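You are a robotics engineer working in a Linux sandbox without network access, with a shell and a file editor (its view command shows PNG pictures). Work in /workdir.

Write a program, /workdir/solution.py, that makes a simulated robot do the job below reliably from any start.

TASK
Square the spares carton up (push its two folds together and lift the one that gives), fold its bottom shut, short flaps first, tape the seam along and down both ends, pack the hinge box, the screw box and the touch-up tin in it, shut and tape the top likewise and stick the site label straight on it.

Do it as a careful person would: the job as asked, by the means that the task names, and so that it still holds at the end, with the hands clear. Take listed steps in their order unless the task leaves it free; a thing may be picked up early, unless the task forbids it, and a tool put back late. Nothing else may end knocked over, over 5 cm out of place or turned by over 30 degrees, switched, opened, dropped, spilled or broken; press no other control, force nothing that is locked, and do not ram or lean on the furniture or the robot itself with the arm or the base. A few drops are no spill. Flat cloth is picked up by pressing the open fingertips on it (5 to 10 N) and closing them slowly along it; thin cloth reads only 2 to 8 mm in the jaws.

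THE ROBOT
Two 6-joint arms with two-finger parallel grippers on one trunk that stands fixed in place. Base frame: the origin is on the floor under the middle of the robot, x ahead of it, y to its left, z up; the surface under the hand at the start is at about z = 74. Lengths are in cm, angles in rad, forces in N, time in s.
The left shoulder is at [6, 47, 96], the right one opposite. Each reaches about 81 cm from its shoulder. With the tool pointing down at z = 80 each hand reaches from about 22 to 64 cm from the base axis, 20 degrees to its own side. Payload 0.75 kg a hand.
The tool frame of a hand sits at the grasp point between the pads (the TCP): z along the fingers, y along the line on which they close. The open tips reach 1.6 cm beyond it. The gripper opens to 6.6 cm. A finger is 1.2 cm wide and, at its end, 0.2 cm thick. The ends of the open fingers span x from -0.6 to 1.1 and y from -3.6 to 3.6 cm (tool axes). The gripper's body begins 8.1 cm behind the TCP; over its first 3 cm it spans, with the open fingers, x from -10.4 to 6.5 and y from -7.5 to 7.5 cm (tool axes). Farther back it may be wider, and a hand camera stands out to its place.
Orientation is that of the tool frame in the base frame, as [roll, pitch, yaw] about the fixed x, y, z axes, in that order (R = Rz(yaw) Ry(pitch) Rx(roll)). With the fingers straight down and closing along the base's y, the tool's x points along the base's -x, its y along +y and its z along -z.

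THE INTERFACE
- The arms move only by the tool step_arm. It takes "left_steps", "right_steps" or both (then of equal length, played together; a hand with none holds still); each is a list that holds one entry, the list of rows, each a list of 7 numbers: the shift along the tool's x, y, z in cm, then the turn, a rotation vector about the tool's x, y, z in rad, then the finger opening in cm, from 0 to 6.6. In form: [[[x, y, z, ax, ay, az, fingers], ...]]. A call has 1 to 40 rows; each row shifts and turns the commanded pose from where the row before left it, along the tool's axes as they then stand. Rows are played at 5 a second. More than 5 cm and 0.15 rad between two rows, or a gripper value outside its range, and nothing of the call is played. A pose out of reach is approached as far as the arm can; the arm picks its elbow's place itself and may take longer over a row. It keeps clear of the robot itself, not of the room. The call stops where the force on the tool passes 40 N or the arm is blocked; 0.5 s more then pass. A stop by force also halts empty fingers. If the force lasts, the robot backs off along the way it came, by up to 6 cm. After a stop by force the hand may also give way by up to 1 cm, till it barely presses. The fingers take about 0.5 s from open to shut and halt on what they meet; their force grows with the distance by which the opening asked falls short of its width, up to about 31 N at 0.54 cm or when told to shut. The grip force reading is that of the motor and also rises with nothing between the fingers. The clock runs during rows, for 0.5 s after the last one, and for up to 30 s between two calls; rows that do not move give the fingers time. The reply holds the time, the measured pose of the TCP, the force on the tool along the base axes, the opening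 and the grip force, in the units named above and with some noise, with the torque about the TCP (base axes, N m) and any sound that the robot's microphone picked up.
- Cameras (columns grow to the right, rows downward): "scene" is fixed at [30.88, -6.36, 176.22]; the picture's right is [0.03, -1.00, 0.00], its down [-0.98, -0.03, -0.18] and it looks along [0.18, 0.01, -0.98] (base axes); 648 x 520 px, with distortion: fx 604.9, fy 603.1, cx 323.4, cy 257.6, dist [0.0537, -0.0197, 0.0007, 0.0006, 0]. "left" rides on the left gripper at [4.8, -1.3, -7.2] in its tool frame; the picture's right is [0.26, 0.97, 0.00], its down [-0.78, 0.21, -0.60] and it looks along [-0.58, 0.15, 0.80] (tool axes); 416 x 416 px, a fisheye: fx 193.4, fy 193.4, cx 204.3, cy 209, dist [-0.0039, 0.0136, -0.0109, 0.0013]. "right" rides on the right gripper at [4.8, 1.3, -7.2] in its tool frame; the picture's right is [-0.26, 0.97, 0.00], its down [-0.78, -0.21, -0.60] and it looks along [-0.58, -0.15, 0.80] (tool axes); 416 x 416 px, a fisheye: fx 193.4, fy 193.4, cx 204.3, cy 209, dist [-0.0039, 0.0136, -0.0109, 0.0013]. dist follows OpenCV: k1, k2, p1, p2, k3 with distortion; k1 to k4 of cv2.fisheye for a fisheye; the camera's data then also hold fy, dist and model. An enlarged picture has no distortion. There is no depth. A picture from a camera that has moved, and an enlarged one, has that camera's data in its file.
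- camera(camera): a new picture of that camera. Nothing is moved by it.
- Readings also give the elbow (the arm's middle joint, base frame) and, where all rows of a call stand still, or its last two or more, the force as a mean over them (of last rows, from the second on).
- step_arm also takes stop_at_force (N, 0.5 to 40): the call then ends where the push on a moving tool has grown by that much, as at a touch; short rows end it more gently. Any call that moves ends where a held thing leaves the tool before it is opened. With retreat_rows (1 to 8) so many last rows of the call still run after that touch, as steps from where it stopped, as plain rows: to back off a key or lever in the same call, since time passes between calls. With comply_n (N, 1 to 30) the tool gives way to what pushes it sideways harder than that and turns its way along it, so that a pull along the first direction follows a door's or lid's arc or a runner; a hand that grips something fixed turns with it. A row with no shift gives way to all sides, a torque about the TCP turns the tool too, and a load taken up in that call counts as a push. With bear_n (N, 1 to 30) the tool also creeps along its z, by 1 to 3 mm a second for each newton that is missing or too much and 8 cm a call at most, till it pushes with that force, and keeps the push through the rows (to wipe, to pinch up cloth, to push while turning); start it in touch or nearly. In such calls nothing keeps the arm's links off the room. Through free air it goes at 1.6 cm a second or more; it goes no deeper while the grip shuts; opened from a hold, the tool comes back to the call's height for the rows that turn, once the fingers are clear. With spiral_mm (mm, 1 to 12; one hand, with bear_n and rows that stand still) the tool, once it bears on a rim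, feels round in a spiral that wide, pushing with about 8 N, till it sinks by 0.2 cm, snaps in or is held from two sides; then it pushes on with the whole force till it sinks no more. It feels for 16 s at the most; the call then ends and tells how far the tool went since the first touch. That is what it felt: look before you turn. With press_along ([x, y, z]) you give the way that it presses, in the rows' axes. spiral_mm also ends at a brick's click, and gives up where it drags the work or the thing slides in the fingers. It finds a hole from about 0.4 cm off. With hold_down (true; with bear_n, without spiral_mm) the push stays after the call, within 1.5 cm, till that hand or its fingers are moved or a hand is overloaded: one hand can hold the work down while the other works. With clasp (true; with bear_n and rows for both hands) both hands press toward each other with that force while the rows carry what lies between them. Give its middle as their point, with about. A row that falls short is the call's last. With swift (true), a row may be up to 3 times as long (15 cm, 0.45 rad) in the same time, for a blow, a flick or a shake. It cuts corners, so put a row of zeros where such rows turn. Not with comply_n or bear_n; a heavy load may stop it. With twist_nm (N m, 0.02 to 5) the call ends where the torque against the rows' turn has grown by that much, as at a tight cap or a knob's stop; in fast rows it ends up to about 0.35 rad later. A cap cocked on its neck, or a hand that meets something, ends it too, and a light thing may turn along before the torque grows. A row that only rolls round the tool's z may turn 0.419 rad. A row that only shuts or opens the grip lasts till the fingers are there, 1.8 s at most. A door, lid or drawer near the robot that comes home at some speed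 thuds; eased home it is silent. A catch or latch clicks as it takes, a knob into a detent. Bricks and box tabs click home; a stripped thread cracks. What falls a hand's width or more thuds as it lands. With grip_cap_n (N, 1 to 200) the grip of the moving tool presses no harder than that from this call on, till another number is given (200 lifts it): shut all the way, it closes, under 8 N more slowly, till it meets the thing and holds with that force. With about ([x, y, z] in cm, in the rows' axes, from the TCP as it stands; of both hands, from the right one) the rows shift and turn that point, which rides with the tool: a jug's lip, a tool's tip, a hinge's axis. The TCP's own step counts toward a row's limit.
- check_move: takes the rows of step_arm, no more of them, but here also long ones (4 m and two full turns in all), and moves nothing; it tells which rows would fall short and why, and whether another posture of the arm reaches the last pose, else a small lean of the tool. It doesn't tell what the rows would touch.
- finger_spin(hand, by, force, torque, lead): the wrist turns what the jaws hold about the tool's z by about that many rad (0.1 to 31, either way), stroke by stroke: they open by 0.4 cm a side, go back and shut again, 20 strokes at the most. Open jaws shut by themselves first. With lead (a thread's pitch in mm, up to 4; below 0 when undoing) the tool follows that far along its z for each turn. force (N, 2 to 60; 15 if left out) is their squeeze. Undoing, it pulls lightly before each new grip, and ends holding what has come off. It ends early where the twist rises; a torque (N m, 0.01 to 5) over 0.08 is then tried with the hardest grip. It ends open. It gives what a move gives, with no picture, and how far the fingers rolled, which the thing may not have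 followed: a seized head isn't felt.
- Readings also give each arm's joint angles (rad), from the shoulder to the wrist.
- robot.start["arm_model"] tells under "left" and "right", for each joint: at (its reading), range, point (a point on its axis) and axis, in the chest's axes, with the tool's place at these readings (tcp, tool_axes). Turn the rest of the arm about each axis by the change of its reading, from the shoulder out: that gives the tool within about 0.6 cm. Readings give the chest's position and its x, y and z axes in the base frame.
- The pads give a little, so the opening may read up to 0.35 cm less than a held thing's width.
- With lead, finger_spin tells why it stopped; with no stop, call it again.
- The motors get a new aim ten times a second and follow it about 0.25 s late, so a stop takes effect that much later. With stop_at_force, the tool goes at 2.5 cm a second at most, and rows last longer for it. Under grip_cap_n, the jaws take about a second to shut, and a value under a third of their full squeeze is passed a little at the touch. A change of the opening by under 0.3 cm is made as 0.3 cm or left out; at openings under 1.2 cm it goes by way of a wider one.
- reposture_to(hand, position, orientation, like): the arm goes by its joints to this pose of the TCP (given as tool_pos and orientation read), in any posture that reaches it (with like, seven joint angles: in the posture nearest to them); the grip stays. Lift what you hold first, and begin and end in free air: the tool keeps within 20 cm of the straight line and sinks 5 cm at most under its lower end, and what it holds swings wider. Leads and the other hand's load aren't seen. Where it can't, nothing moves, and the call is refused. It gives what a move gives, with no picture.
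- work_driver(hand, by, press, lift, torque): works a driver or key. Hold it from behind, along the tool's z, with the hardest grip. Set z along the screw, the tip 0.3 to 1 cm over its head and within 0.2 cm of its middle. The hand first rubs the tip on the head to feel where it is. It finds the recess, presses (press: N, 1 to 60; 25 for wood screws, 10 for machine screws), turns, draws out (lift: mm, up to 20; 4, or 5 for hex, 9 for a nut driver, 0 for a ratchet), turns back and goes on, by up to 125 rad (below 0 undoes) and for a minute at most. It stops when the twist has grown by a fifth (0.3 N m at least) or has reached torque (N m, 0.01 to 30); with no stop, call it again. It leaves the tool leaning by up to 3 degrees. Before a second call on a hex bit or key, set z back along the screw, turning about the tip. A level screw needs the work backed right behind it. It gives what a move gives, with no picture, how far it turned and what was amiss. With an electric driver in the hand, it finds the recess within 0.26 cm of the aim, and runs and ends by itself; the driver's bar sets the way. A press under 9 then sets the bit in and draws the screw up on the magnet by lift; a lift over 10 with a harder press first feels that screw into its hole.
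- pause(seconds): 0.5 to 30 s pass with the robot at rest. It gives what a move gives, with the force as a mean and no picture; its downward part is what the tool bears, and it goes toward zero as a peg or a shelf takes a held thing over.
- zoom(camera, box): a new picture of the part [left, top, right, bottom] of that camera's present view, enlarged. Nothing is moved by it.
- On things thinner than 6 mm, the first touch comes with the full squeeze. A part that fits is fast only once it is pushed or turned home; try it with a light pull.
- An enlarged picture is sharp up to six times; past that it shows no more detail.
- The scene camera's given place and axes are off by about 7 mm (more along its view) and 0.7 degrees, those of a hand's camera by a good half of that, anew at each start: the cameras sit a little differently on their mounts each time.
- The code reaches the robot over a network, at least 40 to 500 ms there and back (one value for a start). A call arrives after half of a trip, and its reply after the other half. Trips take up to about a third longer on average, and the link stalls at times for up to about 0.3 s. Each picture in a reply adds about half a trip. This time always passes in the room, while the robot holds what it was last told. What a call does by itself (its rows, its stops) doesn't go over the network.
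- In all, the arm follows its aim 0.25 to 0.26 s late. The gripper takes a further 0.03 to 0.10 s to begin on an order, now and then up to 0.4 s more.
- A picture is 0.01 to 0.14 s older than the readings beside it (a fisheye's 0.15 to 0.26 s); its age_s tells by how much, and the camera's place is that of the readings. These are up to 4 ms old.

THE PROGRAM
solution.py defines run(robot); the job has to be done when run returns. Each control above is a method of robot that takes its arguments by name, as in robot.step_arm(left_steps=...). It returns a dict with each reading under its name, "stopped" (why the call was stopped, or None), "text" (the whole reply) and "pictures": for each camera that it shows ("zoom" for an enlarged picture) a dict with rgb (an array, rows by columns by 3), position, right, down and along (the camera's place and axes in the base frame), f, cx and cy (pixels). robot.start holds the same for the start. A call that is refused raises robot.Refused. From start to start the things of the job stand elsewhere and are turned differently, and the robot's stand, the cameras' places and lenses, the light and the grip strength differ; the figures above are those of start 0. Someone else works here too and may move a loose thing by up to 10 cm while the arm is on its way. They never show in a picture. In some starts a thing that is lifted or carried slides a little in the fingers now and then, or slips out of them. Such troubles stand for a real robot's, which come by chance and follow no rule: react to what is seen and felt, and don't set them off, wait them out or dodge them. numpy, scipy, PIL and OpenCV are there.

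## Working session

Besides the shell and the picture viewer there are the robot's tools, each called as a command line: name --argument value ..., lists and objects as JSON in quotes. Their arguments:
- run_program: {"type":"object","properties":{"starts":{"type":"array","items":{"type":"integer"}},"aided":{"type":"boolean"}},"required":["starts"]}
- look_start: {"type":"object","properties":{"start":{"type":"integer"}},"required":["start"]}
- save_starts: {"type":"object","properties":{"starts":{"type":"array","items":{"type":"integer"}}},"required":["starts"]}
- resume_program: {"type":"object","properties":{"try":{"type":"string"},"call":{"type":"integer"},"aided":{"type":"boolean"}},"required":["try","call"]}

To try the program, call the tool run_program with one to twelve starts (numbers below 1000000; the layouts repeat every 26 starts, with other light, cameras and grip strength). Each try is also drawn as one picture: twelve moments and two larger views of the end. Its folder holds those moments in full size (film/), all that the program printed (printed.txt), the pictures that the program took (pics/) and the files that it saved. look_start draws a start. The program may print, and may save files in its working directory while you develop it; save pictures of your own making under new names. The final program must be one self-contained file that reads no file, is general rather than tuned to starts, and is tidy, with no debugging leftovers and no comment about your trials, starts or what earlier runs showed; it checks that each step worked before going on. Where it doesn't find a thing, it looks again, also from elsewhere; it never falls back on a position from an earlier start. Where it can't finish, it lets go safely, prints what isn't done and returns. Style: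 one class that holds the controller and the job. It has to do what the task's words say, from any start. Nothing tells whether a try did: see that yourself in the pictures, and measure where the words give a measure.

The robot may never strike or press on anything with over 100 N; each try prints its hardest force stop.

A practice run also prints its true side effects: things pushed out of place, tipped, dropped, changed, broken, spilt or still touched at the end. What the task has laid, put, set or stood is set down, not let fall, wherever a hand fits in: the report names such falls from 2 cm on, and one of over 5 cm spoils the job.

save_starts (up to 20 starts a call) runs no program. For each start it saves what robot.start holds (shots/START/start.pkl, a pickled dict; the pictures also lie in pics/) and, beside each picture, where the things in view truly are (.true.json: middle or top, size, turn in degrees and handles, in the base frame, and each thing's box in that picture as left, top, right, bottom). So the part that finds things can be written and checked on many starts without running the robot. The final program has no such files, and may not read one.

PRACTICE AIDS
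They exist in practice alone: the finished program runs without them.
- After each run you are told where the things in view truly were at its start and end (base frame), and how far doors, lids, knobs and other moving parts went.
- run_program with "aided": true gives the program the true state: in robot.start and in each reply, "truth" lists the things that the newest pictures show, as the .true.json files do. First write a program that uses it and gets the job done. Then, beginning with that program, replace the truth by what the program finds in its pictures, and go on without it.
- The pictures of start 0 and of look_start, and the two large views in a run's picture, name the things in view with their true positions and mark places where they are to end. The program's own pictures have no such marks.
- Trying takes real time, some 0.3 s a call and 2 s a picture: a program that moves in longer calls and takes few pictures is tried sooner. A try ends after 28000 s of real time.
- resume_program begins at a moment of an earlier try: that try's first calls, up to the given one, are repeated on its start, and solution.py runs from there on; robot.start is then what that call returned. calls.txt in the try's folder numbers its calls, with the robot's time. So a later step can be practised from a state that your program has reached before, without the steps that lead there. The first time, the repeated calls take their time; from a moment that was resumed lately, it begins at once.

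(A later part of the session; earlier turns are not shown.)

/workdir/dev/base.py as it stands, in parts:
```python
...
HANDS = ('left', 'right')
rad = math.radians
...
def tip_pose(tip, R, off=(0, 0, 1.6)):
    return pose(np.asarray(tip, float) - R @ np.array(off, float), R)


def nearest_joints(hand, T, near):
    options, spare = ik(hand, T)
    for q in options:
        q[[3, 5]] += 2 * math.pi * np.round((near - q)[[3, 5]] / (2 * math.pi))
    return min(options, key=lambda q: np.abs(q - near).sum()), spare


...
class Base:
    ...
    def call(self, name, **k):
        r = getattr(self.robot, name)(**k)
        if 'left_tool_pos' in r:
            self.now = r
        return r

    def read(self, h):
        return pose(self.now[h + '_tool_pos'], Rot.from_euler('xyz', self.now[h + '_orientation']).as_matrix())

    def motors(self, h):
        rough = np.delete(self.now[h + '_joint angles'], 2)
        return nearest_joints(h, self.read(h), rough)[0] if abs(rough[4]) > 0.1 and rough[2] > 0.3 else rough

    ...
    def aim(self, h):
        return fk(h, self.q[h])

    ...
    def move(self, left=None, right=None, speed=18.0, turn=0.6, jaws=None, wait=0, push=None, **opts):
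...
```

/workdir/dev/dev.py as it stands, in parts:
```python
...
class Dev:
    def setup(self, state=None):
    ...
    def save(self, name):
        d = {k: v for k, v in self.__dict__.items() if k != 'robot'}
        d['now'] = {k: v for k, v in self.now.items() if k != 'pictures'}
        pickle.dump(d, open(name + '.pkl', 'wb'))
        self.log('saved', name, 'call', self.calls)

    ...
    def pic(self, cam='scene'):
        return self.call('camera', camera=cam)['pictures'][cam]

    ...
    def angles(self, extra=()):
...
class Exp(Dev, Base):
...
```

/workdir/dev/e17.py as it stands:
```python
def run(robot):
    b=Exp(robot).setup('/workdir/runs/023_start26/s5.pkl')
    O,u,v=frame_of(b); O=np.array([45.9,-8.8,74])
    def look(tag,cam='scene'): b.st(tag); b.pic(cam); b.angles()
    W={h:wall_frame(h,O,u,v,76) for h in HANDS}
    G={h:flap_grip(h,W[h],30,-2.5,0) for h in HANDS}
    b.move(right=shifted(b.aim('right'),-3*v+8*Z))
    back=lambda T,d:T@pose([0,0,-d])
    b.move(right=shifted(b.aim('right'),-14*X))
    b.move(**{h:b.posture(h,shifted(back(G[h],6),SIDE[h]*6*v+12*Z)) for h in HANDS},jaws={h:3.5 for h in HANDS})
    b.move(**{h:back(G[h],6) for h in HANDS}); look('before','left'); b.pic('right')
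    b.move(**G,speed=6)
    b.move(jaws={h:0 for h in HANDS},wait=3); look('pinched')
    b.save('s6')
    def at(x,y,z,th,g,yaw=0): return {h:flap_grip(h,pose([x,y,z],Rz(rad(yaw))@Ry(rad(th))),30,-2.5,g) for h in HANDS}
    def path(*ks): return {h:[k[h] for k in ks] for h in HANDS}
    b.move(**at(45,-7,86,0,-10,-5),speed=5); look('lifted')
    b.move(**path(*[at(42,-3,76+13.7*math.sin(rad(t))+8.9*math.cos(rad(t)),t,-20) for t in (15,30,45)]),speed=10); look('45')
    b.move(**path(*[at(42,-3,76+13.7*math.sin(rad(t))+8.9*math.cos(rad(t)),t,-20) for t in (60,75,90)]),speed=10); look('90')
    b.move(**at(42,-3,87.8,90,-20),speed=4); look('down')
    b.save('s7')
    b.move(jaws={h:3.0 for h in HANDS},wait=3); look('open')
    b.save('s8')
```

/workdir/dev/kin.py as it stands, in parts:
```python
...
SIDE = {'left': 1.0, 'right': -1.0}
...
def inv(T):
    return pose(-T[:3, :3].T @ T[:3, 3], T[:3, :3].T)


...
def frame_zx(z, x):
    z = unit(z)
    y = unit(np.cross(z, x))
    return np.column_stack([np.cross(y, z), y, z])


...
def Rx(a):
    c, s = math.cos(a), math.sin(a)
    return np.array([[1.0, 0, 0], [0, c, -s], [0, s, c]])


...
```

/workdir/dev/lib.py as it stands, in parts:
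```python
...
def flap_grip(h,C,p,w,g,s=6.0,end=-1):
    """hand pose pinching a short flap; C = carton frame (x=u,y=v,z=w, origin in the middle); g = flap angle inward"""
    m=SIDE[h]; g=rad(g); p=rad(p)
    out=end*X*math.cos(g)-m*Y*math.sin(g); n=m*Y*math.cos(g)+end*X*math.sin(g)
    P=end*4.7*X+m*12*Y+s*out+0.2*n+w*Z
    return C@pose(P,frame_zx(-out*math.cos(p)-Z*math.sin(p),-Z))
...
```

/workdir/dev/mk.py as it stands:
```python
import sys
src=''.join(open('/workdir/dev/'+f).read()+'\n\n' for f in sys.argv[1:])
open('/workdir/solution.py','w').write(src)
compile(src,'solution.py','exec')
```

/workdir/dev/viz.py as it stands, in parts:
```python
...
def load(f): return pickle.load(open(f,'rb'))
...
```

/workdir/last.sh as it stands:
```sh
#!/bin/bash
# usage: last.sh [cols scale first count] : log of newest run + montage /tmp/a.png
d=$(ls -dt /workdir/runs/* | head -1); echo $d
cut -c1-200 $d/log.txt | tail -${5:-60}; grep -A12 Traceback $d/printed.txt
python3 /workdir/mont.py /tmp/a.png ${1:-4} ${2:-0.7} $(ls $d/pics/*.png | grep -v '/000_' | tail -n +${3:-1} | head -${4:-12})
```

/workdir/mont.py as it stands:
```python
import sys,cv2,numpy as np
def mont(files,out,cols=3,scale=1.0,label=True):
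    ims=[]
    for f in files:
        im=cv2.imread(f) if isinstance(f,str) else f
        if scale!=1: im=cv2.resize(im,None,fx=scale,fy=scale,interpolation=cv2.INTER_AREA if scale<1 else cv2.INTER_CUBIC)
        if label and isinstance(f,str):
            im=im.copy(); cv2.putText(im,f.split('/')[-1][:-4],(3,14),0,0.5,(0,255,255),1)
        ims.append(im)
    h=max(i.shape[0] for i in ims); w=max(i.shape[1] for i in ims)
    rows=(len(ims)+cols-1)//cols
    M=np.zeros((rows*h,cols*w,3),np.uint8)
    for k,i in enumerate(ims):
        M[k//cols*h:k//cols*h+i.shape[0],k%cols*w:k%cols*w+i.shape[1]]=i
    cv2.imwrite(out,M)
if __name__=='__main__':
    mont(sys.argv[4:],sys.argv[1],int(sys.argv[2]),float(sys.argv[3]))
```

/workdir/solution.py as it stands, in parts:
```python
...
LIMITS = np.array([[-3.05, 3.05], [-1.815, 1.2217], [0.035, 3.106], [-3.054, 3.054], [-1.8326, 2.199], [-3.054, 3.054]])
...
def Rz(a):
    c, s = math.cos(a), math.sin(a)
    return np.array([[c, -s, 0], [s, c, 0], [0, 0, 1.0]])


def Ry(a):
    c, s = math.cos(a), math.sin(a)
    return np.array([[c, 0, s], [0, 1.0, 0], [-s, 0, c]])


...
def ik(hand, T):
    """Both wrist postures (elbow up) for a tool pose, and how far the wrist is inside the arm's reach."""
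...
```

resume_program --try "023_start26" --call 61 --aided true

```text
start 26: the program crashed; ended at 95 s after 3 calls; force stops 0; side effects: none; picture: runs/026_start26/film.png
truly, at the start (base frame, cm): spares carton middle [50.0, -11.5, 74.2], turned -90.0 degrees; hinge box middle [45.9, 22.0, 75.8], turned -91.0 degrees; spares carton inside top [45.5, -11.5, 82.8], turned -90.0 degrees; screw box middle [46.3, 9.3, 75.9], turned -115.0 degrees; touch-up tin middle [33.6, 8.6, 76.0], turned -113.0 degrees; site label middle [60.5, 13.0, 81.5], turned -90.0 degrees; spares carton back bottom flap middle [40.6, -28.5, 75.2], turned to 0.0 degrees (shut 90.0, open 0.0); spares carton back wall middle [50.0, -28.5, 75.2], turned to 178.0 degrees (shut 90.0, open 0.0); spares carton front bottom flap middle [40.6, -11.5, 74.2], turned to 0.0 degrees (shut 90.0, open 0.0); spares carton left bottom flap middle [41.0, -8.0, 74.9], turned to 0.0 degrees (shut 90.0, open 0.0); spares carton left wall middle [50.0, -8.0, 74.9], turned to 2.0 degrees (shut 90.0, open 0.0); spares carton back top flap middle [59.4, -28.5, 75.2], turned to 0.0 degrees (shut 90.0, open 0.0); spares carton front top flap middle [59.4, -11.5, 74.2], turned to 0.0 degrees (shut 90.0, open 0.0); spares carton left top flap middle [59.0, -8.0, 74.9], turned to 0.0 degrees (shut 90.0, open 0.0); label feeder middle [63.1, 13.0, 77.7], turned -90.0 degrees; red tape gun middle [50.9, -53.3, 76.9], turned 5.0 degrees
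truly, at the end (base frame, cm): spares carton middle [45.9, -8.8, 74.2], turned -99.0 degrees; hinge box middle [53.9, 36.2, 75.8], turned -90.0 degrees; spares carton inside top [41.5, -8.1, 82.8], turned -99.0 degrees; screw box middle [43.2, 39.1, 75.9], turned -115.0 degrees; touch-up tin middle [35.2, 39.1, 76.0], turned -115.0 degrees; site label middle [60.5, 13.0, 81.5], turned -90.0 degrees; spares carton left bottom flap middle [38.6, 2.6, 82.7], turned to 0.0 degrees (shut 90.0, open 0.0); spares carton right bottom flap middle [34.8, -21.4, 82.6], turned to -0.0 degrees (shut 90.0, open 0.0); spares carton back bottom flap middle [36.0, -11.3, 91.1], turned to 0.0 degrees (shut 90.0, open 0.0); spares carton left wall middle [47.5, 1.2, 82.7], turned to 76.1 degrees (shut 90.0, open 0.0); spares carton right wall middle [43.6, -22.8, 82.6], turned to 76.1 degrees (shut 90.0, open 0.0); spares carton back wall middle [45.2, -12.8, 91.1], turned to 103.9 degrees (shut 90.0, open 0.0); spares carton front bottom flap middle [36.6, -7.3, 74.2], turned to 0.9 degrees (shut 90.0, open 0.0); spares carton left top flap middle [56.3, -0.6, 82.6], turned to 5.9 degrees (shut 90.0, open 0.0); spares carton right top flap middle [52.5, -24.3, 82.6], turned to -0.0 degrees (shut 90.0, open 0.0); spares carton back top flap middle [54.5, -14.3, 91.2], turned to -1.3 degrees (shut 90.0, open 0.0)
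truly, parts that move: spares carton back bottom flap turns from 90 (shut) to 0 (open) degrees: 0 at the start, 0 to 0 on the way, 0 at the end; spares carton back wall turns from 90 (shut) to 0 (open) degrees: 178 at the start, 103.9 to 178 on the way, 103.9 at the end; spares carton front bottom flap turns from 90 (shut) to 0 (open) degrees: 0 at the start, 0 to 0.9 on the way, 0.9 at the end; spares carton left bottom flap turns from 90 (shut) to 0 (open) degrees: 0 at the start, 0 to 0 on the way, 0 at the end; spares carton left wall turns from 90 (shut) to 0 (open) degrees: 2 at the start, 2 to 76.1 on the way, 76.1 at the end; spares carton back top flap turns from 90 (shut) to 0 (open) degrees: 0 at the start, -1.3 to 0 on the way, -1.3 at the end; spares carton front top flap turns from 90 (shut) to 0 (open) degrees: 0 at the start, 0 to 0.1 on the way, 0.1 at the end; spares carton left top flap turns from 90 (shut) to 0 (open) degrees: 0 at the start, 0 to 5.9 on the way, 5.9 at the end
Traceback (most recent call last):
  File "solution.py", line 416, in run
    b.move(**{h:back(G[h],6) for h in HANDS}); look('before','left'); b.pic('right')
    ~~~~~~^^^^^^^^^^^^^^^^^^^^^^^^^^^^^^^^^^^
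  File "solution.py", line 240, in move
    paths = self.plan(keys, pushes, speed, turn)
  File "solution.py", line 211, in plan
    qs.append(q0 + (goal - q0) * j / n if goal.ndim == 1 else self.solve(h, blend(A, goal, j / n), qs[-1]))
                                                              ~~~~~~~~~~^^^^^^^^^^^^^^^^^^^^^^^^^^^^^^^^^^
  File "solution.py", line 196, in solve
    raise Failed(f'the {h} hand cannot reach {T[:3, 3].round(1)} (joints {q.round(2)}, spare {spare:.1f})')
<run_path>.Failed: the right hand cannot reach [ 28.  -20.5  83.1] (joints [ 1.41  0.41  2.4  -1.53  1.05  3.04], spare 33.2)
```

```bash
cd /workdir && ./last.sh 4 0.65 2
```

```text
/workdir/runs/026_start26
Traceback (most recent call last):
  File "solution.py", line 416, in run
    b.move(**{h:back(G[h],6) for h in HANDS}); look('before','left'); b.pic('right')
    ~~~~~~^^^^^^^^^^^^^^^^^^^^^^^^^^^^^^^^^^^
  File "solution.py", line 240, in move
    paths = self.plan(keys, pushes, speed, turn)
  File "solution.py", line 211, in plan
    qs.append(q0 + (goal - q0) * j / n if goal.ndim == 1 else self.solve(h, blend(A, goal, j / n), qs[-1]))
Traceback (most recent call last):
  File "/workdir/mont.py", line 17, in <module>
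    mont(sys.argv[4:],sys.argv[1],int(sys.argv[2]),float(sys.argv[3]))
    ~~~~^^^^^^^^^^^^^^^^^^^^^^^^^^^^^^^^^^^^^^^^^^^^^^^^^^^^^^^^^^^^^^
  File "/workdir/mont.py", line 10, in mont
    h=max(i.shape[0] for i in ims); w=max(i.shape[1] for i in ims)
ValueError: max() iterable argument is empty
```

View /tmp/a.png

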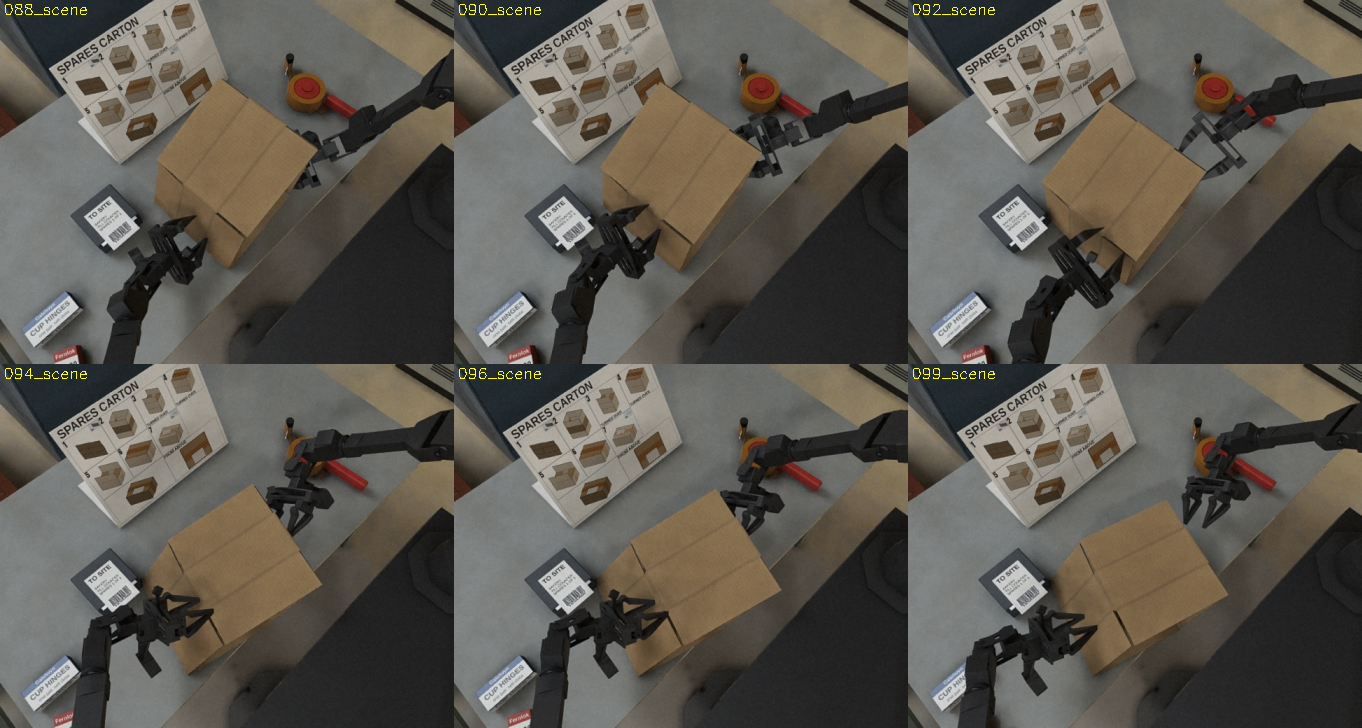

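```bash
cd /workdir/dev && cat > dry.py <<'EOF'
"""Runs solution.py against a stand-in that follows every command exactly (reach check only)."""
import sys,os,runpy,pickle,re,numpy as np
os.makedirs('/tmp/dry',exist_ok=True); os.chdir('/tmp/dry')
for f in os.listdir('.'):
    if f=='log.txt': os.remove(f)
G=runpy.run_path('/workdir/solution.py')
src=open('/workdir/solution.py').read()
st=pickle.load(open(re.findall(r"setup\('([^']+)'",src)[-1],'rb'))
Rot,pose,nj=G['Rot'],G['pose'],G['nearest_joints']
class Fake:
    class Refused(Exception): pass
    def __init__(s):
        s.T=dict(st['sent']); s.q={h:np.delete(st['now'][h+'_joint angles'],2) for h in s.T}; s.start=s.reply(); s.rows=0; s.low={}
    def reply(s):
        r=dict(st['now'],stopped=None,text='',truth=[],pictures={c:{} for c in ('scene','left','right','zoom')})
        for h,T in s.T.items():
            r[h+'_tool_pos']=T[:3,3]; r[h+'_orientation']=Rot.from_matrix(T[:3,:3]).as_euler('xyz'); r[h+'_joint angles']=np.insert(s.q[h],2,0)
        return r
    def step_arm(s,**k):
        for h in s.T:
            for row in k.get(h+'_steps',[[]])[0]:
                s.T[h]=s.T[h]@pose(row[:3],Rot.from_rotvec(row[3:6]).as_matrix()); s.q[h],sp=nj(h,s.T[h],s.q[h])
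                L=G['LIMITS']; m=min((s.q[h]-L[:,0]).min(),(L[:,1]-s.q[h]).min())
                s.low[h]=np.minimum(s.low.get(h,[99,99,99]),[sp,m,abs(s.q[h][4])])
        return s.reply()
    def __getattr__(s,n): return lambda **k: s.reply()
f=Fake()
try: G['run'](f); print('dry ok, least spare/limit/j5',f.low)
except Exception as e:
    import traceback; tb=traceback.extract_tb(e.__traceback__); print('DRY FAIL',[t.line[:110] for t in tb if t.name=='run'],repr(e))
EOF
cat > t1.py <<'EOF'
from viz import *
exec(open('base.py').read()); exec(open('lib.py').read())
def trace(h,Ts,br):
    q=ik(h,Ts[0])[0][br]; out=[]
    for T in Ts:
        q,sp=nearest_joints(h,T,q); out.append([sp,min((q-LIMITS[:,0]).min(),(LIMITS[:,1]-q).min()),abs(q[4])])
    return np.min(out,0)
for p,w,g in [(30,-3,-10),(30,-3,-20),(30,-3,-30),(40,-3,-20),(40,-3,-30)]:
  for xc,yc,yaw in [(43,0,0),(46,-9,-9),(43,-5,0),(43,0,15)]:
    out=[]
    for h in HANDS:
        C=pose([xc,yc,82.9],Rz(rad(yaw))); Ts=[flap_grip(h,C,p,w,g,s) for s in (13,10,6)]
        for th in np.linspace(0,90,19):
            t=min(1,th/45)
            C=pose([xc+(41-xc)*t,yc*(1-t),74+13.7*math.sin(rad(th))+8.9*math.cos(rad(th))+(2 if th else 0)],Rz(rad(yaw*(1-t)))@Ry(rad(th)))
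            Ts.append(flap_grip(h,C,p,w,g))
        out.append(f'{h[0]} {trace(h,Ts,0)} {trace(h,Ts,1)}')
    print(p,w,g,(xc,yc,yaw),*out)
EOF
python3 t1.py
```

```text
30 -3 -10 (43, 0, 0) l [4.33 0.26 0.67] [ 4.33 -0.54  0.67] r [4.33 0.26 0.67] [ 4.33 -0.54  0.67]
30 -3 -10 (46, -9, -9) l [4.33 0.3  0.59] [ 4.33 -0.54  0.59] r [4.33 0.16 0.68] [ 4.33 -0.54  0.68]
30 -3 -10 (43, -5, 0) l [4.33 0.3  0.71] [ 4.33 -0.54  0.71] r [4.33 0.1  0.63] [ 4.33 -0.54  0.63]
30 -3 -10 (43, 0, 15) l [4.33 0.3  0.82] [ 4.33 -0.54  0.82] r [4.33 0.01 0.47] [ 4.33 -0.54  0.47]
30 -3 -20 (43, 0, 0) l [6.79 0.09 0.45] [ 6.79 -0.64  0.45] r [6.79 0.09 0.45] [ 6.79 -0.64  0.45]
30 -3 -20 (46, -9, -9) l [6.79 0.2  0.38] [ 6.79 -0.64  0.38] r [ 6.79 -0.01  0.46] [ 6.79 -0.64  0.46]
30 -3 -20 (43, -5, 0) l [6.79 0.25 0.48] [ 6.79 -0.64  0.48] r [ 6.79 -0.06  0.41] [ 6.79 -0.64  0.41]
30 -3 -20 (43, 0, 15) l [6.79 0.38 0.6 ] [ 6.79 -0.64  0.6 ] r [ 6.79 -0.08  0.25] [ 6.79 -0.64  0.25]
30 -3 -30 (43, 0, 0) l [ 9.18 -0.05  0.21] [ 9.18 -0.76  0.21] r [ 9.18 -0.05  0.21] [ 9.18 -0.76  0.21]
30 -3 -30 (46, -9, -9) l [9.18 0.04 0.14] [ 9.18 -0.76  0.14] r [ 9.18 -2.98  0.23] [ 9.18 -0.76  0.23]
30 -3 -30 (43, -5, 0) l [9.18 0.08 0.25] [ 9.18 -0.76  0.25] r [ 9.18 -2.98  0.17] [ 9.18 -0.76  0.17]
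30 -3 -30 (43, 0, 15) l [9.18 0.23 0.36] [ 9.18 -0.76  0.36] r [ 9.18 -0.76  0.01] [9.18 0.44 0.01]
40 -3 -20 (43, 0, 0) l [4.85 0.26 0.43] [ 4.85 -0.73  0.43] r [4.85 0.26 0.43] [ 4.85 -0.73  0.43]
40 -3 -20 (46, -9, -9) l [4.85 0.26 0.35] [ 4.85 -0.73  0.35] r [4.85 0.17 0.43] [ 4.85 -0.73  0.43]
40 -3 -20 (43, -5, 0) l [4.85 0.26 0.48] [ 4.85 -0.73  0.48] r [4.85 0.12 0.38] [ 4.85 -0.73  0.38]
40 -3 -20 (43, 0, 15) l [4.85 0.26 0.62] [ 4.85 -0.73  0.62] r [4.85 0.02 0.19] [ 4.85 -0.73  0.19]
40 -3 -30 (43, 0, 0) l [6.95 0.11 0.22] [ 6.95 -0.82  0.22] r [6.95 0.11 0.22] [ 6.95 -0.82  0.22]
40 -3 -30 (46, -9, -9) l [6.95 0.18 0.14] [ 6.95 -0.82  0.14] r [6.95 0.01 0.22] [ 6.95 -0.82  0.22]
40 -3 -30 (43, -5, 0) l [6.95 0.27 0.27] [ 6.95 -0.82  0.27] r [ 6.95 -0.02  0.16] [ 6.95 -0.82  0.16]
40 -3 -30 (43, 0, 15) l [6.95 0.36 0.41] [ 6.95 -0.82  0.41] r [ 6.95 -0.82  0.07] [6.95 0.36 0.07]
```

```bash
cd /workdir/dev && sed -i 's/G={h:flap_grip(h,W\[h\],30,-2.5,0) for h in HANDS}/G={h:pose(flap_grip(h,W[h],38,-2.5,0)[:3,3],flap_grip(h,wall_frame(h,O,u,v,90),38,-2.5,0)[:3,:3]) for h in HANDS}/; s/Ry(rad(th))),30,-2.5,g)/Ry(rad(th))),38,-2.5,g)/; s/at(42,-3/at(42,-2/g' e17.py && python3 mk.py kin.py base.py dev.py lib.py e17.py && python3 dry.py
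```

```text
dry ok, least spare/limit/j5 {'right': array([4.82, 0.24, 0.42]), 'left': array([2.96, 0.25, 0.44])}
```

resume_program --try "023_start26" --call 61 --aided true

```text
start 26: the program ran to its end; ended at 114 s after 19 calls; force stops 0; side effects: site carton right bottom is still touched; site carton left bottom is still touched; picture: runs/027_start26/film.png
truly, at the start (base frame, cm): spares carton middle [50.0, -11.5, 74.2], turned -90.0 degrees; hinge box middle [45.9, 22.0, 75.8], turned -91.0 degrees; spares carton inside top [45.5, -11.5, 82.8], turned -90.0 degrees; screw box middle [46.3, 9.3, 75.9], turned -115.0 degrees; touch-up tin middle [33.6, 8.6, 76.0], turned -113.0 degrees; site label middle [60.5, 13.0, 81.5], turned -90.0 degrees; spares carton back bottom flap middle [40.6, -28.5, 75.2], turned to 0.0 degrees (shut 90.0, open 0.0); spares carton back wall middle [50.0, -28.5, 75.2], turned to 178.0 degrees (shut 90.0, open 0.0); spares carton front bottom flap middle [40.6, -11.5, 74.2], turned to 0.0 degrees (shut 90.0, open 0.0); spares carton left bottom flap middle [41.0, -8.0, 74.9], turned to 0.0 degrees (shut 90.0, open 0.0); spares carton left wall middle [50.0, -8.0, 74.9], turned to 2.0 degrees (shut 90.0, open 0.0); spares carton back top flap middle [59.4, -28.5, 75.2], turned to 0.0 degrees (shut 90.0, open 0.0); spares carton front top flap middle [59.4, -11.5, 74.2], turned to 0.0 degrees (shut 90.0, open 0.0); spares carton left top flap middle [59.0, -8.0, 74.9], turned to 0.0 degrees (shut 90.0, open 0.0); label feeder middle [63.1, 13.0, 77.7], turned -90.0 degrees; red tape gun middle [50.9, -53.3, 76.9], turned 5.0 degrees
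truly, at the end (base frame, cm): spares carton middle [36.5, -1.2, 87.3], turned -88.0 degrees; hinge box middle [53.9, 36.2, 75.8], turned -90.0 degrees; spares carton inside top [43.9, -0.9, 93.6], turned -88.0 degrees; screw box middle [43.2, 39.1, 75.9], turned -115.0 degrees; site label middle [60.5, 13.0, 81.5], turned -90.0 degrees; spares carton left bottom flap middle [42.6, 11.3, 97.8], turned to -20.0 degrees (shut 90.0, open 0.0); spares carton right bottom flap middle [43.2, -15.6, 97.8], turned to -13.7 degrees (shut 90.0, open 0.0); spares carton left wall middle [44.4, 9.9, 89.3], turned to 80.3 degrees (shut 90.0, open 0.0); spares carton right wall middle [45.4, -14.5, 89.3], turned to 80.3 degrees (shut 90.0, open 0.0); spares carton front bottom flap middle [34.4, -1.3, 96.4], turned to 1.3 degrees (shut 90.0, open 0.0); spares carton back bottom flap middle [51.1, -3.4, 100.4], turned to 0.0 degrees (shut 90.0, open 0.0); spares carton left top flap middle [46.5, 9.5, 80.5], turned to 6.1 degrees (shut 90.0, open 0.0); spares carton right top flap middle [47.5, -14.4, 80.5], turned to -0.0 degrees (shut 90.0, open 0.0); spares carton back wall middle [53.3, -3.3, 91.3], turned to 99.7 degrees (shut 90.0, open 0.0); spares carton front top flap middle [38.8, -1.1, 78.2], turned to 1.3 degrees (shut 90.0, open 0.0); spares carton back top flap middle [55.4, -3.2, 82.1], turned to 0.8 degrees (shut 90.0, open 0.0)
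truly, parts that move: spares carton back bottom flap turns from 90 (shut) to 0 (open) degrees: 0 at the start, 0 to 0 on the way, 0 at the end; spares carton back wall turns from 90 (shut) to 0 (open) degrees: 178 at the start, 89.6 to 178 on the way, 99.7 at the end; spares carton front bottom flap turns from 90 (shut) to 0 (open) degrees: 0 at the start, 0 to 1.3 on the way, 1.3 at the end; spares carton left bottom flap turns from 90 (shut) to 0 (open) degrees: 0 at the start, -39.7 to 0 on the way, -20 at the end; spares carton left wall turns from 90 (shut) to 0 (open) degrees: 2 at the start, 2 to 90.4 on the way, 80.3 at the end; spares carton back top flap turns from 90 (shut) to 0 (open) degrees: 0 at the start, -12.6 to 0.8 on the way, 0.8 at the end; spares carton front top flap turns from 90 (shut) to 0 (open) degrees: 0 at the start, 0 to 1.5 on the way, 1.3 at the end; spares carton left top flap turns from 90 (shut) to 0 (open) degrees: 0 at the start, 0 to 6.2 on the way, 6.1 at the end
```

```bash
cd /workdir && ./last.sh 4 0.65 2
```

```text
/workdir/runs/027_start26
[65] before L p[32.2  4.1 84.1] e[-0.2 -0.1  0.1] F[-1.  6.  2.] w3.49 R p[ 28.6 -20.   83.8] e[ 0.  -0.2 -0. ] F[-0. -4.  2.] w3.5
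      bbf=0.0 fbf=0.9 lbf=0.0 rbf=-0.0 btf=-1.3 ftf=0.1 ltf=5.9 rtf=-0.0 bw=103.9 lw=76.1 rw=76.1 | spares carton [45.9, -8.8, 74.2] y-99.0 t0 | inside [41.5, -8.1, 82.8] y-99.0 tNone
[69] pinched L p[36.9  3.3 80.2] e[-0.1 -0.1 -0.1] F[-2.  3.  2.] w0.28 R p[ 33.3 -20.8  80.1] e[ 0.1 -0.1 -0. ] F[-0. -1.  2.] w0.25
      bbf=0.0 fbf=1.3 lbf=-1.3 rbf=-1.1 btf=-1.1 ftf=0.1 ltf=5.9 rtf=-0.0 bw=90.5 lw=89.5 rw=89.5 | spares carton [45.9, -10.6, 74.3] y-99.0 t1 | inside [41.3, -9.8, 82.9] y-99.0 tNone
saved s6 call 70
[71] lifted L p[35.3  7.  83.7] e[-0.3 -0.1  0.2] F[ 1. -8. -5.] w0.28 R p[ 33.4 -19.2  83.7] e[0.1 0.1 0.2] F[ 1.  6. -4.] w0.24
      bbf=0.0 fbf=1.3 lbf=-9.6 rbf=-10.1 btf=-1.1 ftf=0.1 ltf=5.9 rtf=-0.0 bw=90.7 lw=89.3 rw=89.3 | spares carton [45.0, -7.1, 77.7] y-95.0 t1
[73] 45 L p[32.6 11.9 97.6] e[-0.4 -0.3  0.1] F[-4.  2. -2.] w0.28 R p[ 32.8 -16.1  97.2] e[-0.1  0.1 -0.3] F[-4. -1. -2.] w0.25
      bbf=0.0 fbf=1.3 lbf=-18.3 rbf=-19.7 btf=-1.1 ftf=0.1 ltf=5.9 rtf=-0.0 bw=89.6 lw=90.4 rw=90.4 | spares carton [36.0, -2.1, 85.7] y-91.0 t44 | inside [38.9, -2.2, 95.0] y-91.0 tNone
[75] 90 L p[ 38.6  11.2 101.7] e[-0.9 -1.1  1.7] F[-10.   2.  13.] w0.34 R p[ 40.4 -16.9  99.8] e[ 0.9 -0.7 -0.2] F[-8. -6. -2.] w0.28
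      bbf=0.0 fbf=1.3 lbf=-28.4 rbf=-11.6 btf=-10.7 ftf=0.1 ltf=6.2 rtf=-0.0 bw=95.0 lw=85.0 rw=85.0 | spares carton [35.9, -2.5, 89.3] y-87.0 t76 | inside [43.3, -2.7, 95.7] y-87.0 tNone
[77] down L p[ 38.4  11.3 100.9] e[-1.1 -1.   2.9] F[-5.  4. 32.] w0.47 R p[ 40.7 -17.4  98.4] e[ 1.2 -1.1  0.4] F[ 0. -5. 13.] w0.28
      bbf=0.0 fbf=1.3 lbf=-39.7 rbf=-8.4 btf=-12.6 ftf=1.5 ltf=6.2 rtf=-0.0 bw=97.4 lw=82.6 rw=82.6 | spares carton [36.0, -2.8, 88.4] y-85.0 t75 | inside [43.2, -2.9, 95.0] y-85.0 tNone
saved s7 call 78
[79] open L p[39.8 12.4 97.9] e[ 0.3  0.1 -0.1] F[ 2. -1.  4.] w2.98 R p[ 39.9 -16.5  97.8] e[ 0.4 -0.2 -0.2] F[2. 2. 5.] w3.01
      bbf=0.0 fbf=1.3 lbf=-20.0 rbf=-13.7 btf=0.8 ftf=1.3 ltf=6.2 rtf=-0.0 bw=99.7 lw=80.3 rw=80.3 | spares carton [36.5, -1.2, 87.3] y-88.0 t76 | inside [43.9, -0.9, 93.6] y-88.0 tNone
saved s8 call 80
```

View /tmp/a.png

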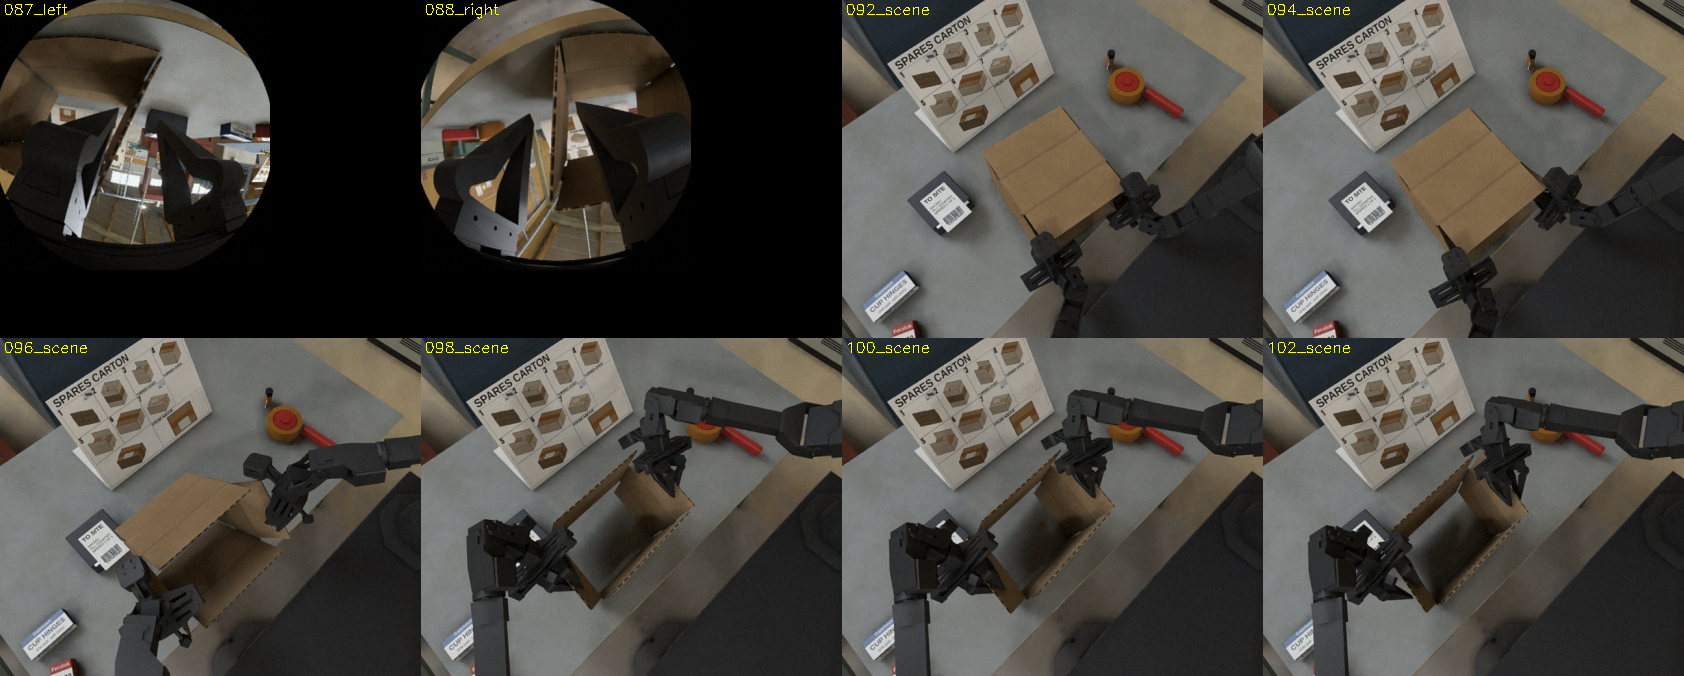

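```bash
cd /workdir
cd dev && cat > e18.py <<'EOF'
def run(robot):
    b=Exp(robot).setup('/workdir/runs/027_start26/s6.pkl')
    def look(tag,cam='scene'): b.st(tag); b.pic(cam); b.angles()
    def at(x,y,z,th,g,yaw=0,sk=0):
        out={}
        for h in HANDS:
            C=pose([x,y,z],Rz(rad(yaw))@Ry(rad(th))); W=pose([0,SIDE[h]*12,0])
            out[h]=flap_grip(h,C@W@pose([0,0,0],Rx(rad(-sk)))@inv(W),38,-2.5,g)
        return out
    def path(*ks): return {h:[k[h] for k in ks] for h in HANDS}
    b.move(**at(45,-7,86,0,-10,-5),speed=5)
    b.move(**path(*[at(max(37,44-t/7),-2,76+13.7*math.sin(rad(t))+8.9*math.cos(rad(t)),t,-20) for t in (15,30,45,60,75,90)],at(40,-2,89,90,-20)),speed=10); look('90')
    b.move(**at(40,-2,87.8,90,-20),speed=4); look('down')
    b.save('s7')
    b.move(**at(40,-2,87.8,90,-10,sk=40),speed=4); look('skew'); b.call('pause',seconds=5)
    b.move(**at(40,-2,87.8,90,-10),speed=4); look('back')
    b.move(jaws={h:4.0 for h in HANDS},wait=3); look('open')
    b.save('s8')
EOF
python3 mk.py kin.py base.py dev.py lib.py e18.py && python3 dry.py
```

```text
DRY FAIL ["b.move(**at(40,-2,87.8,90,-10,sk=40),speed=4); look('skew'); b.call('pause',seconds=5)"] Failed('the right hand cannot reach [ 38.9 -16.6  98.4] (joints [0.69 0.91 0.52 0.19 2.38 0.02], spare 0.8)')
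```

```bash
cd /workdir/dev && sed -i '/sk=40/d' e18.py && sed -i 's/at(40,-2,87.8,90,-10),speed=4); look(.back.)/at(40,-2,87.8,90,-5),speed=4)/' e18.py && python3 mk.py kin.py base.py dev.py lib.py e18.py && python3 dry.py
```

```text
dry ok, least spare/limit/j5 {'left': array([1.66, 0.13, 0.44]), 'right': array([3.86, 0.17, 0.42])}
```

resume_program --try "027_start26" --call 70 --aided true

```text
start 26: the program ran to its end; ended at 113 s after 8 calls; force stops 0; side effects: none; picture: runs/028_start26/film.png
truly, at the start (base frame, cm): spares carton middle [50.0, -11.5, 74.2], turned -90.0 degrees; hinge box middle [45.9, 22.0, 75.8], turned -91.0 degrees; spares carton inside top [45.5, -11.5, 82.8], turned -90.0 degrees; screw box middle [46.3, 9.3, 75.9], turned -115.0 degrees; touch-up tin middle [33.6, 8.6, 76.0], turned -113.0 degrees; site label middle [60.5, 13.0, 81.5], turned -90.0 degrees; spares carton back bottom flap middle [40.6, -28.5, 75.2], turned to 0.0 degrees (shut 90.0, open 0.0); spares carton back wall middle [50.0, -28.5, 75.2], turned to 178.0 degrees (shut 90.0, open 0.0); spares carton front bottom flap middle [40.6, -11.5, 74.2], turned to 0.0 degrees (shut 90.0, open 0.0); spares carton left bottom flap middle [41.0, -8.0, 74.9], turned to 0.0 degrees (shut 90.0, open 0.0); spares carton left wall middle [50.0, -8.0, 74.9], turned to 2.0 degrees (shut 90.0, open 0.0); spares carton back top flap middle [59.4, -28.5, 75.2], turned to 0.0 degrees (shut 90.0, open 0.0); spares carton front top flap middle [59.4, -11.5, 74.2], turned to 0.0 degrees (shut 90.0, open 0.0); spares carton left top flap middle [59.0, -8.0, 74.9], turned to 0.0 degrees (shut 90.0, open 0.0); label feeder middle [63.1, 13.0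, 77.7], turned -90.0 degrees; red tape gun middle [50.9, -53.3, 76.9], turned 5.0 degrees
truly, at the end (base frame, cm): spares carton middle [31.5, -2.2, 87.6], turned -91.0 degrees; hinge box middle [53.9, 36.2, 75.8], turned -90.0 degrees; spares carton inside top [40.2, -2.3, 92.1], turned -91.0 degrees; screw box middle [43.2, 39.1, 75.9], turned -115.0 degrees; touch-up tin middle [35.2, 39.1, 76.0], turned -115.0 degrees; site label middle [60.5, 13.0, 81.5], turned -90.0 degrees; spares carton right bottom flap middle [40.0, -14.9, 96.6], turned to -5.7 degrees (shut 90.0, open 0.0); spares carton left bottom flap middle [40.3, 10.3, 96.6], turned to -6.3 degrees (shut 90.0, open 0.0); spares carton right wall middle [40.1, -14.5, 87.6], turned to 89.8 degrees (shut 90.0, open 0.0); spares carton left wall middle [40.3, 9.9, 87.6], turned to 89.8 degrees (shut 90.0, open 0.0); spares carton front bottom flap middle [31.6, -2.2, 97.0], turned to 1.3 degrees (shut 90.0, open 0.0); spares carton back bottom flap middle [48.9, -2.4, 97.0], turned to 0.0 degrees (shut 90.0, open 0.0); spares carton right top flap middle [40.0, -14.5, 78.7], turned to -0.0 degrees (shut 90.0, open 0.0); spares carton left top flap middle [40.3, 9.4, 78.7], turned to 5.9 degrees (shut 90.0, open 0.0); spares carton back wall middle [48.9, -2.4, 87.6], turned to 90.2 degrees (shut 90.0, open 0.0); spares carton front top flap middle [31.6, -2.2, 78.3], turned to 1.8 degrees (shut 90.0, open 0.0)
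truly, parts that move: spares carton back bottom flap turns from 90 (shut) to 0 (open) degrees: 0 at the start, 0 to 0 on the way, 0 at the end; spares carton back wall turns from 90 (shut) to 0 (open) degrees: 178 at the start, 89.9 to 178 on the way, 90.2 at the end; spares carton front bottom flap turns from 90 (shut) to 0 (open) degrees: 0 at the start, 0 to 1.3 on the way, 1.3 at the end; spares carton left bottom flap turns from 90 (shut) to 0 (open) degrees: 0 at the start, -20.1 to 0 on the way, -6.3 at the end; spares carton left wall turns from 90 (shut) to 0 (open) degrees: 2 at the start, 2 to 90.1 on the way, 89.8 at the end; spares carton back top flap turns from 90 (shut) to 0 (open) degrees: 0 at the start, -1.3 to 0 on the way, -1.1 at the end; spares carton front top flap turns from 90 (shut) to 0 (open) degrees: 0 at the start, 0 to 1.8 on the way, 1.8 at the end; spares carton left top flap turns from 90 (shut) to 0 (open) degrees: 0 at the start, 0 to 5.9 on the way, 5.9 at the end
```

```bash
cd /workdir && ./last.sh 3 0.65 1
```

```text
/workdir/runs/028_start26
[72] 90 L p[37.1 11.8 99.2] e[-0.4 -0.5 -0.1] F[-8.  3. -2.] w0.28 R p[ 37.5 -16.1  99. ] e[-0.   0.1 -0.3] F[-8. -2. -3.] w0.25
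      bbf=0.0 fbf=1.3 lbf=-17.8 rbf=-18.6 ftf=0.1 ltf=5.9 rtf=-0.0 bw=89.9 lw=90.1 rw=90.1 | spares carton [31.4, -2.2, 88.4] y-91.0 t89 | inside [40.1, -2.3, 92.9] y-91.0 tNone
[74] down L p[37.3 11.9 98.3] e[-0.2 -0.4  0.3] F[ 5. -4. 13.] w0.28 R p[ 37.7 -16.3  98.1] e[ 0.2 -0.1  0. ] F[2. 2. 9.] w0.25
      bbf=0.0 fbf=1.3 lbf=-20.1 rbf=-19.0 ftf=1.8 ltf=5.9 rtf=-0.0 bw=90.1 lw=89.9 rw=89.9 | spares carton [31.5, -2.2, 87.6] y-91.0 t90 | inside [40.2, -2.3, 92.1] y-91.0 tNone
saved s7 call 75
[77] open L p[37.4 10.5 98.6] e[-0.1 -0.2  0.1] F[-3.  2.  1.] w3.97 R p[ 37.7 -14.9  98.1] e[ 0.2 -0.1 -0.4] F[-3. -2.  1.] w4.06
      bbf=0.0 fbf=1.3 lbf=-6.3 rbf=-5.7 ftf=1.8 ltf=5.9 rtf=-0.0 bw=90.2 lw=89.8 rw=89.8 | spares carton [31.5, -2.2, 87.6] y-91.0 t90 | inside [40.2, -2.3, 92.1] y-91.0 tNone
saved s8 call 78
```

View /tmp/a.png

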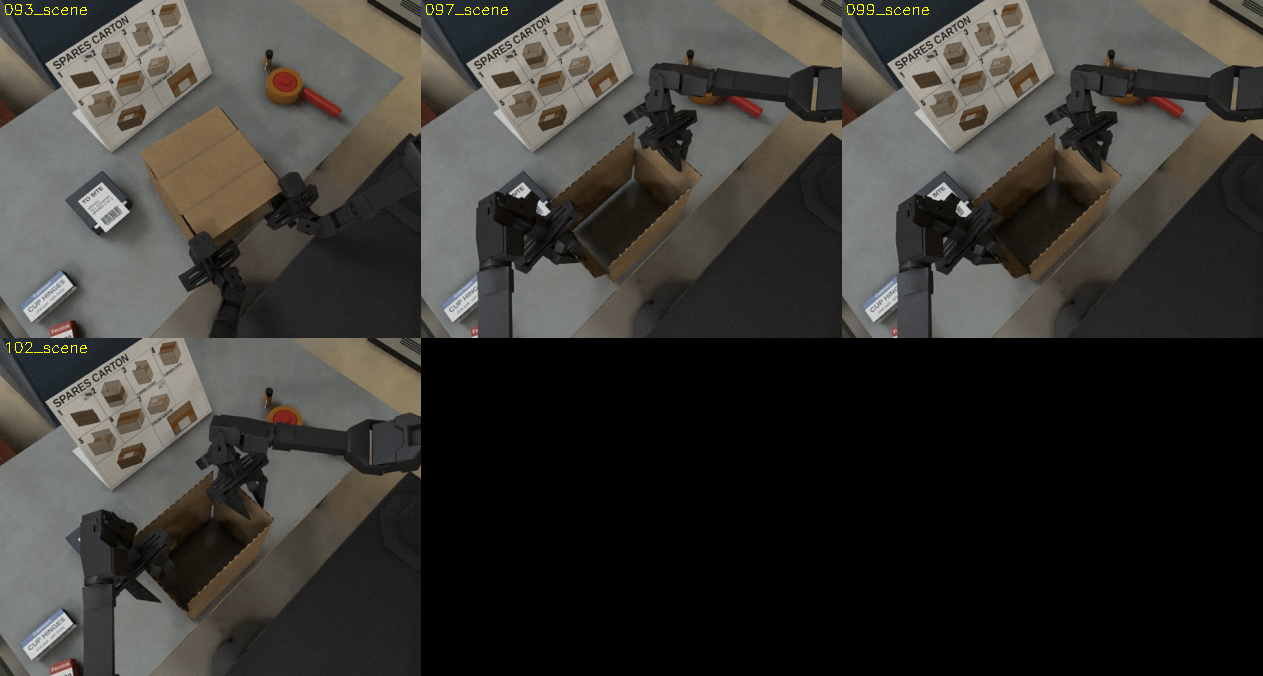

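```bash
cd /workdir
cd dev && cat >> lib.py <<'EOF'
def stand(x,y,yaw,z=87.7): return pose([x,y,z],Rz(rad(yaw))@Ry(rad(90)))
def path(*ks): return {h:[k[h] for k in ks] for h in ks[0]}
def back(T,d): return T@pose([0,0,-d])
def flap_push(h,C,g,r=6.0,lean=20,w=0,end=-1,m=None,yawh=0,off=0.4):
    """fingertips on the outside of a short flap at angle g"""
    m=SIDE[h] if m is None else m; g=rad(g); l=rad(lean)
    out=end*X*math.cos(g)-m*Y*math.sin(g); n=m*Y*math.cos(g)+end*X*math.sin(g)
    P=end*4.7*X+m*12*Y+r*out+off*n+w*Z
    return C@tip_pose(P,frame_zx(-end*X*math.cos(l)-m*Y*math.sin(l),m*Y),(0,0,1.6))
EOF
cat > e19.py <<'EOF'
def run(robot):
    b=Exp(robot).setup('/workdir/runs/028_start26/s8.pkl')
    def look(tag,cam='scene'): b.st(tag); b.pic(cam); b.angles()
    G=lambda C,g=-5:{'left':flap_grip('left',C,38,-2.5,g),'right':flap_grip('right',C,-22,2.5,g,7)}
    C=stand(40.2,-2.3,-1)
    b.move(right=[flap_grip('right',C,20,-2.5,-5,9.5),flap_grip('right',C,-22,2.5,-5,10.5),G(C)['right']])
    b.move(jaws={h:0 for h in HANDS},wait=3); look('pinched')
    b.move(**path(G(stand(40.2,-2.3,-1,89)),*[G(stand(40.2+2*t,-2.3-9*t,70*t,89)) for t in (0.25,0.5,0.75,1)]),speed=10); look('yawed')
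    C=stand(42.2,-11.3,70,87.9)
    b.move(**G(C),speed=4); b.move(jaws={h:3 for h in HANDS},wait=3)
    b.move(**{h:back(b.aim(h),6) for h in HANDS}); look('free')
    b.save('s9')
EOF
python3 mk.py kin.py base.py dev.py lib.py e19.py && python3 dry.py
```

```text
dry ok, least spare/limit/j5 {'right': array([0.5 , 0.25, 1.06]), 'left': array([0.68, 0.03, 0.99])}
```

resume_program --try "028_start26" --call 78 --aided true

```text
start 26: the program ran to its end; ended at 126 s after 9 calls; force stops 0; side effects: none; picture: runs/029_start26/film.png
truly, at the start (base frame, cm): spares carton middle [50.0, -11.5, 74.2], turned -90.0 degrees; hinge box middle [45.9, 22.0, 75.8], turned -91.0 degrees; spares carton inside top [45.5, -11.5, 82.8], turned -90.0 degrees; screw box middle [46.3, 9.3, 75.9], turned -115.0 degrees; touch-up tin middle [33.6, 8.6, 76.0], turned -113.0 degrees; site label middle [60.5, 13.0, 81.5], turned -90.0 degrees; spares carton back bottom flap middle [40.6, -28.5, 75.2], turned to 0.0 degrees (shut 90.0, open 0.0); spares carton back wall middle [50.0, -28.5, 75.2], turned to 178.0 degrees (shut 90.0, open 0.0); spares carton front bottom flap middle [40.6, -11.5, 74.2], turned to 0.0 degrees (shut 90.0, open 0.0); spares carton left bottom flap middle [41.0, -8.0, 74.9], turned to 0.0 degrees (shut 90.0, open 0.0); spares carton left wall middle [50.0, -8.0, 74.9], turned to 2.0 degrees (shut 90.0, open 0.0); spares carton back top flap middle [59.4, -28.5, 75.2], turned to 0.0 degrees (shut 90.0, open 0.0); spares carton front top flap middle [59.4, -11.5, 74.2], turned to 0.0 degrees (shut 90.0, open 0.0); spares carton left top flap middle [59.0, -8.0, 74.9], turned to 0.0 degrees (shut 90.0, open 0.0); label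 feeder middle [63.1, 13.0, 77.7], turned -90.0 degrees; red tape gun middle [50.9, -53.3, 76.9], turned 5.0 degrees
truly, at the end (base frame, cm): spares carton middle [39.2, -19.9, 87.6], turned -19.0 degrees; hinge box middle [53.9, 36.2, 75.8], turned -90.0 degrees; spares carton inside top [42.1, -11.7, 92.1], turned -19.0 degrees; screw box middle [43.2, 39.1, 75.9], turned -115.0 degrees; site label middle [60.5, 13.0, 81.5], turned -90.0 degrees; spares carton left bottom flap middle [30.4, -7.6, 96.6], turned to -4.9 degrees (shut 90.0, open 0.0); spares carton right bottom flap middle [54.2, -15.9, 96.6], turned to -5.5 degrees (shut 90.0, open 0.0); spares carton left wall middle [30.8, -7.8, 87.6], turned to 88.5 degrees (shut 90.0, open 0.0); spares carton back bottom flap middle [45.3, -3.6, 97.0], turned to 0.0 degrees (shut 90.0, open 0.0); spares carton right wall middle [53.8, -15.7, 87.6], turned to 88.5 degrees (shut 90.0, open 0.0); spares carton front bottom flap middle [39.3, -19.8, 97.0], turned to 1.3 degrees (shut 90.0, open 0.0); spares carton back wall middle [45.3, -3.6, 87.6], turned to 91.5 degrees (shut 90.0, open 0.0); spares carton left top flap middle [31.2, -7.9, 78.7], turned to 5.9 degrees (shut 90.0, open 0.0); spares carton right top flap middle [53.8, -15.8, 78.7], turned to -0.0 degrees (shut 90.0, open 0.0); spares carton back top flap middle [45.3, -3.6, 78.3], turned to -0.3 degrees (shut 90.0, open 0.0); spares carton front top flap middle [39.3, -19.8, 78.3], turned to 1.4 degrees (shut 90.0, open 0.0)
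truly, parts that move: spares carton back bottom flap turns from 90 (shut) to 0 (open) degrees: 0 at the start, 0 to 0 on the way, 0 at the end; spares carton back wall turns from 90 (shut) to 0 (open) degrees: 178 at the start, 89.9 to 178 on the way, 91.5 at the end; spares carton front bottom flap turns from 90 (shut) to 0 (open) degrees: 0 at the start, 0 to 1.3 on the way, 1.3 at the end; spares carton left bottom flap turns from 90 (shut) to 0 (open) degrees: 0 at the start, -20.1 to 0 on the way, -4.9 at the end; spares carton left wall turns from 90 (shut) to 0 (open) degrees: 2 at the start, 2 to 90.1 on the way, 88.5 at the end; spares carton back top flap turns from 90 (shut) to 0 (open) degrees: 0 at the start, -1.1 to 0 on the way, -0.3 at the end; spares carton front top flap turns from 90 (shut) to 0 (open) degrees: 0 at the start, 0 to 2 on the way, 1.4 at the end; spares carton left top flap turns from 90 (shut) to 0 (open) degrees: 0 at the start, 0 to 5.9 on the way, 5.9 at the end
```

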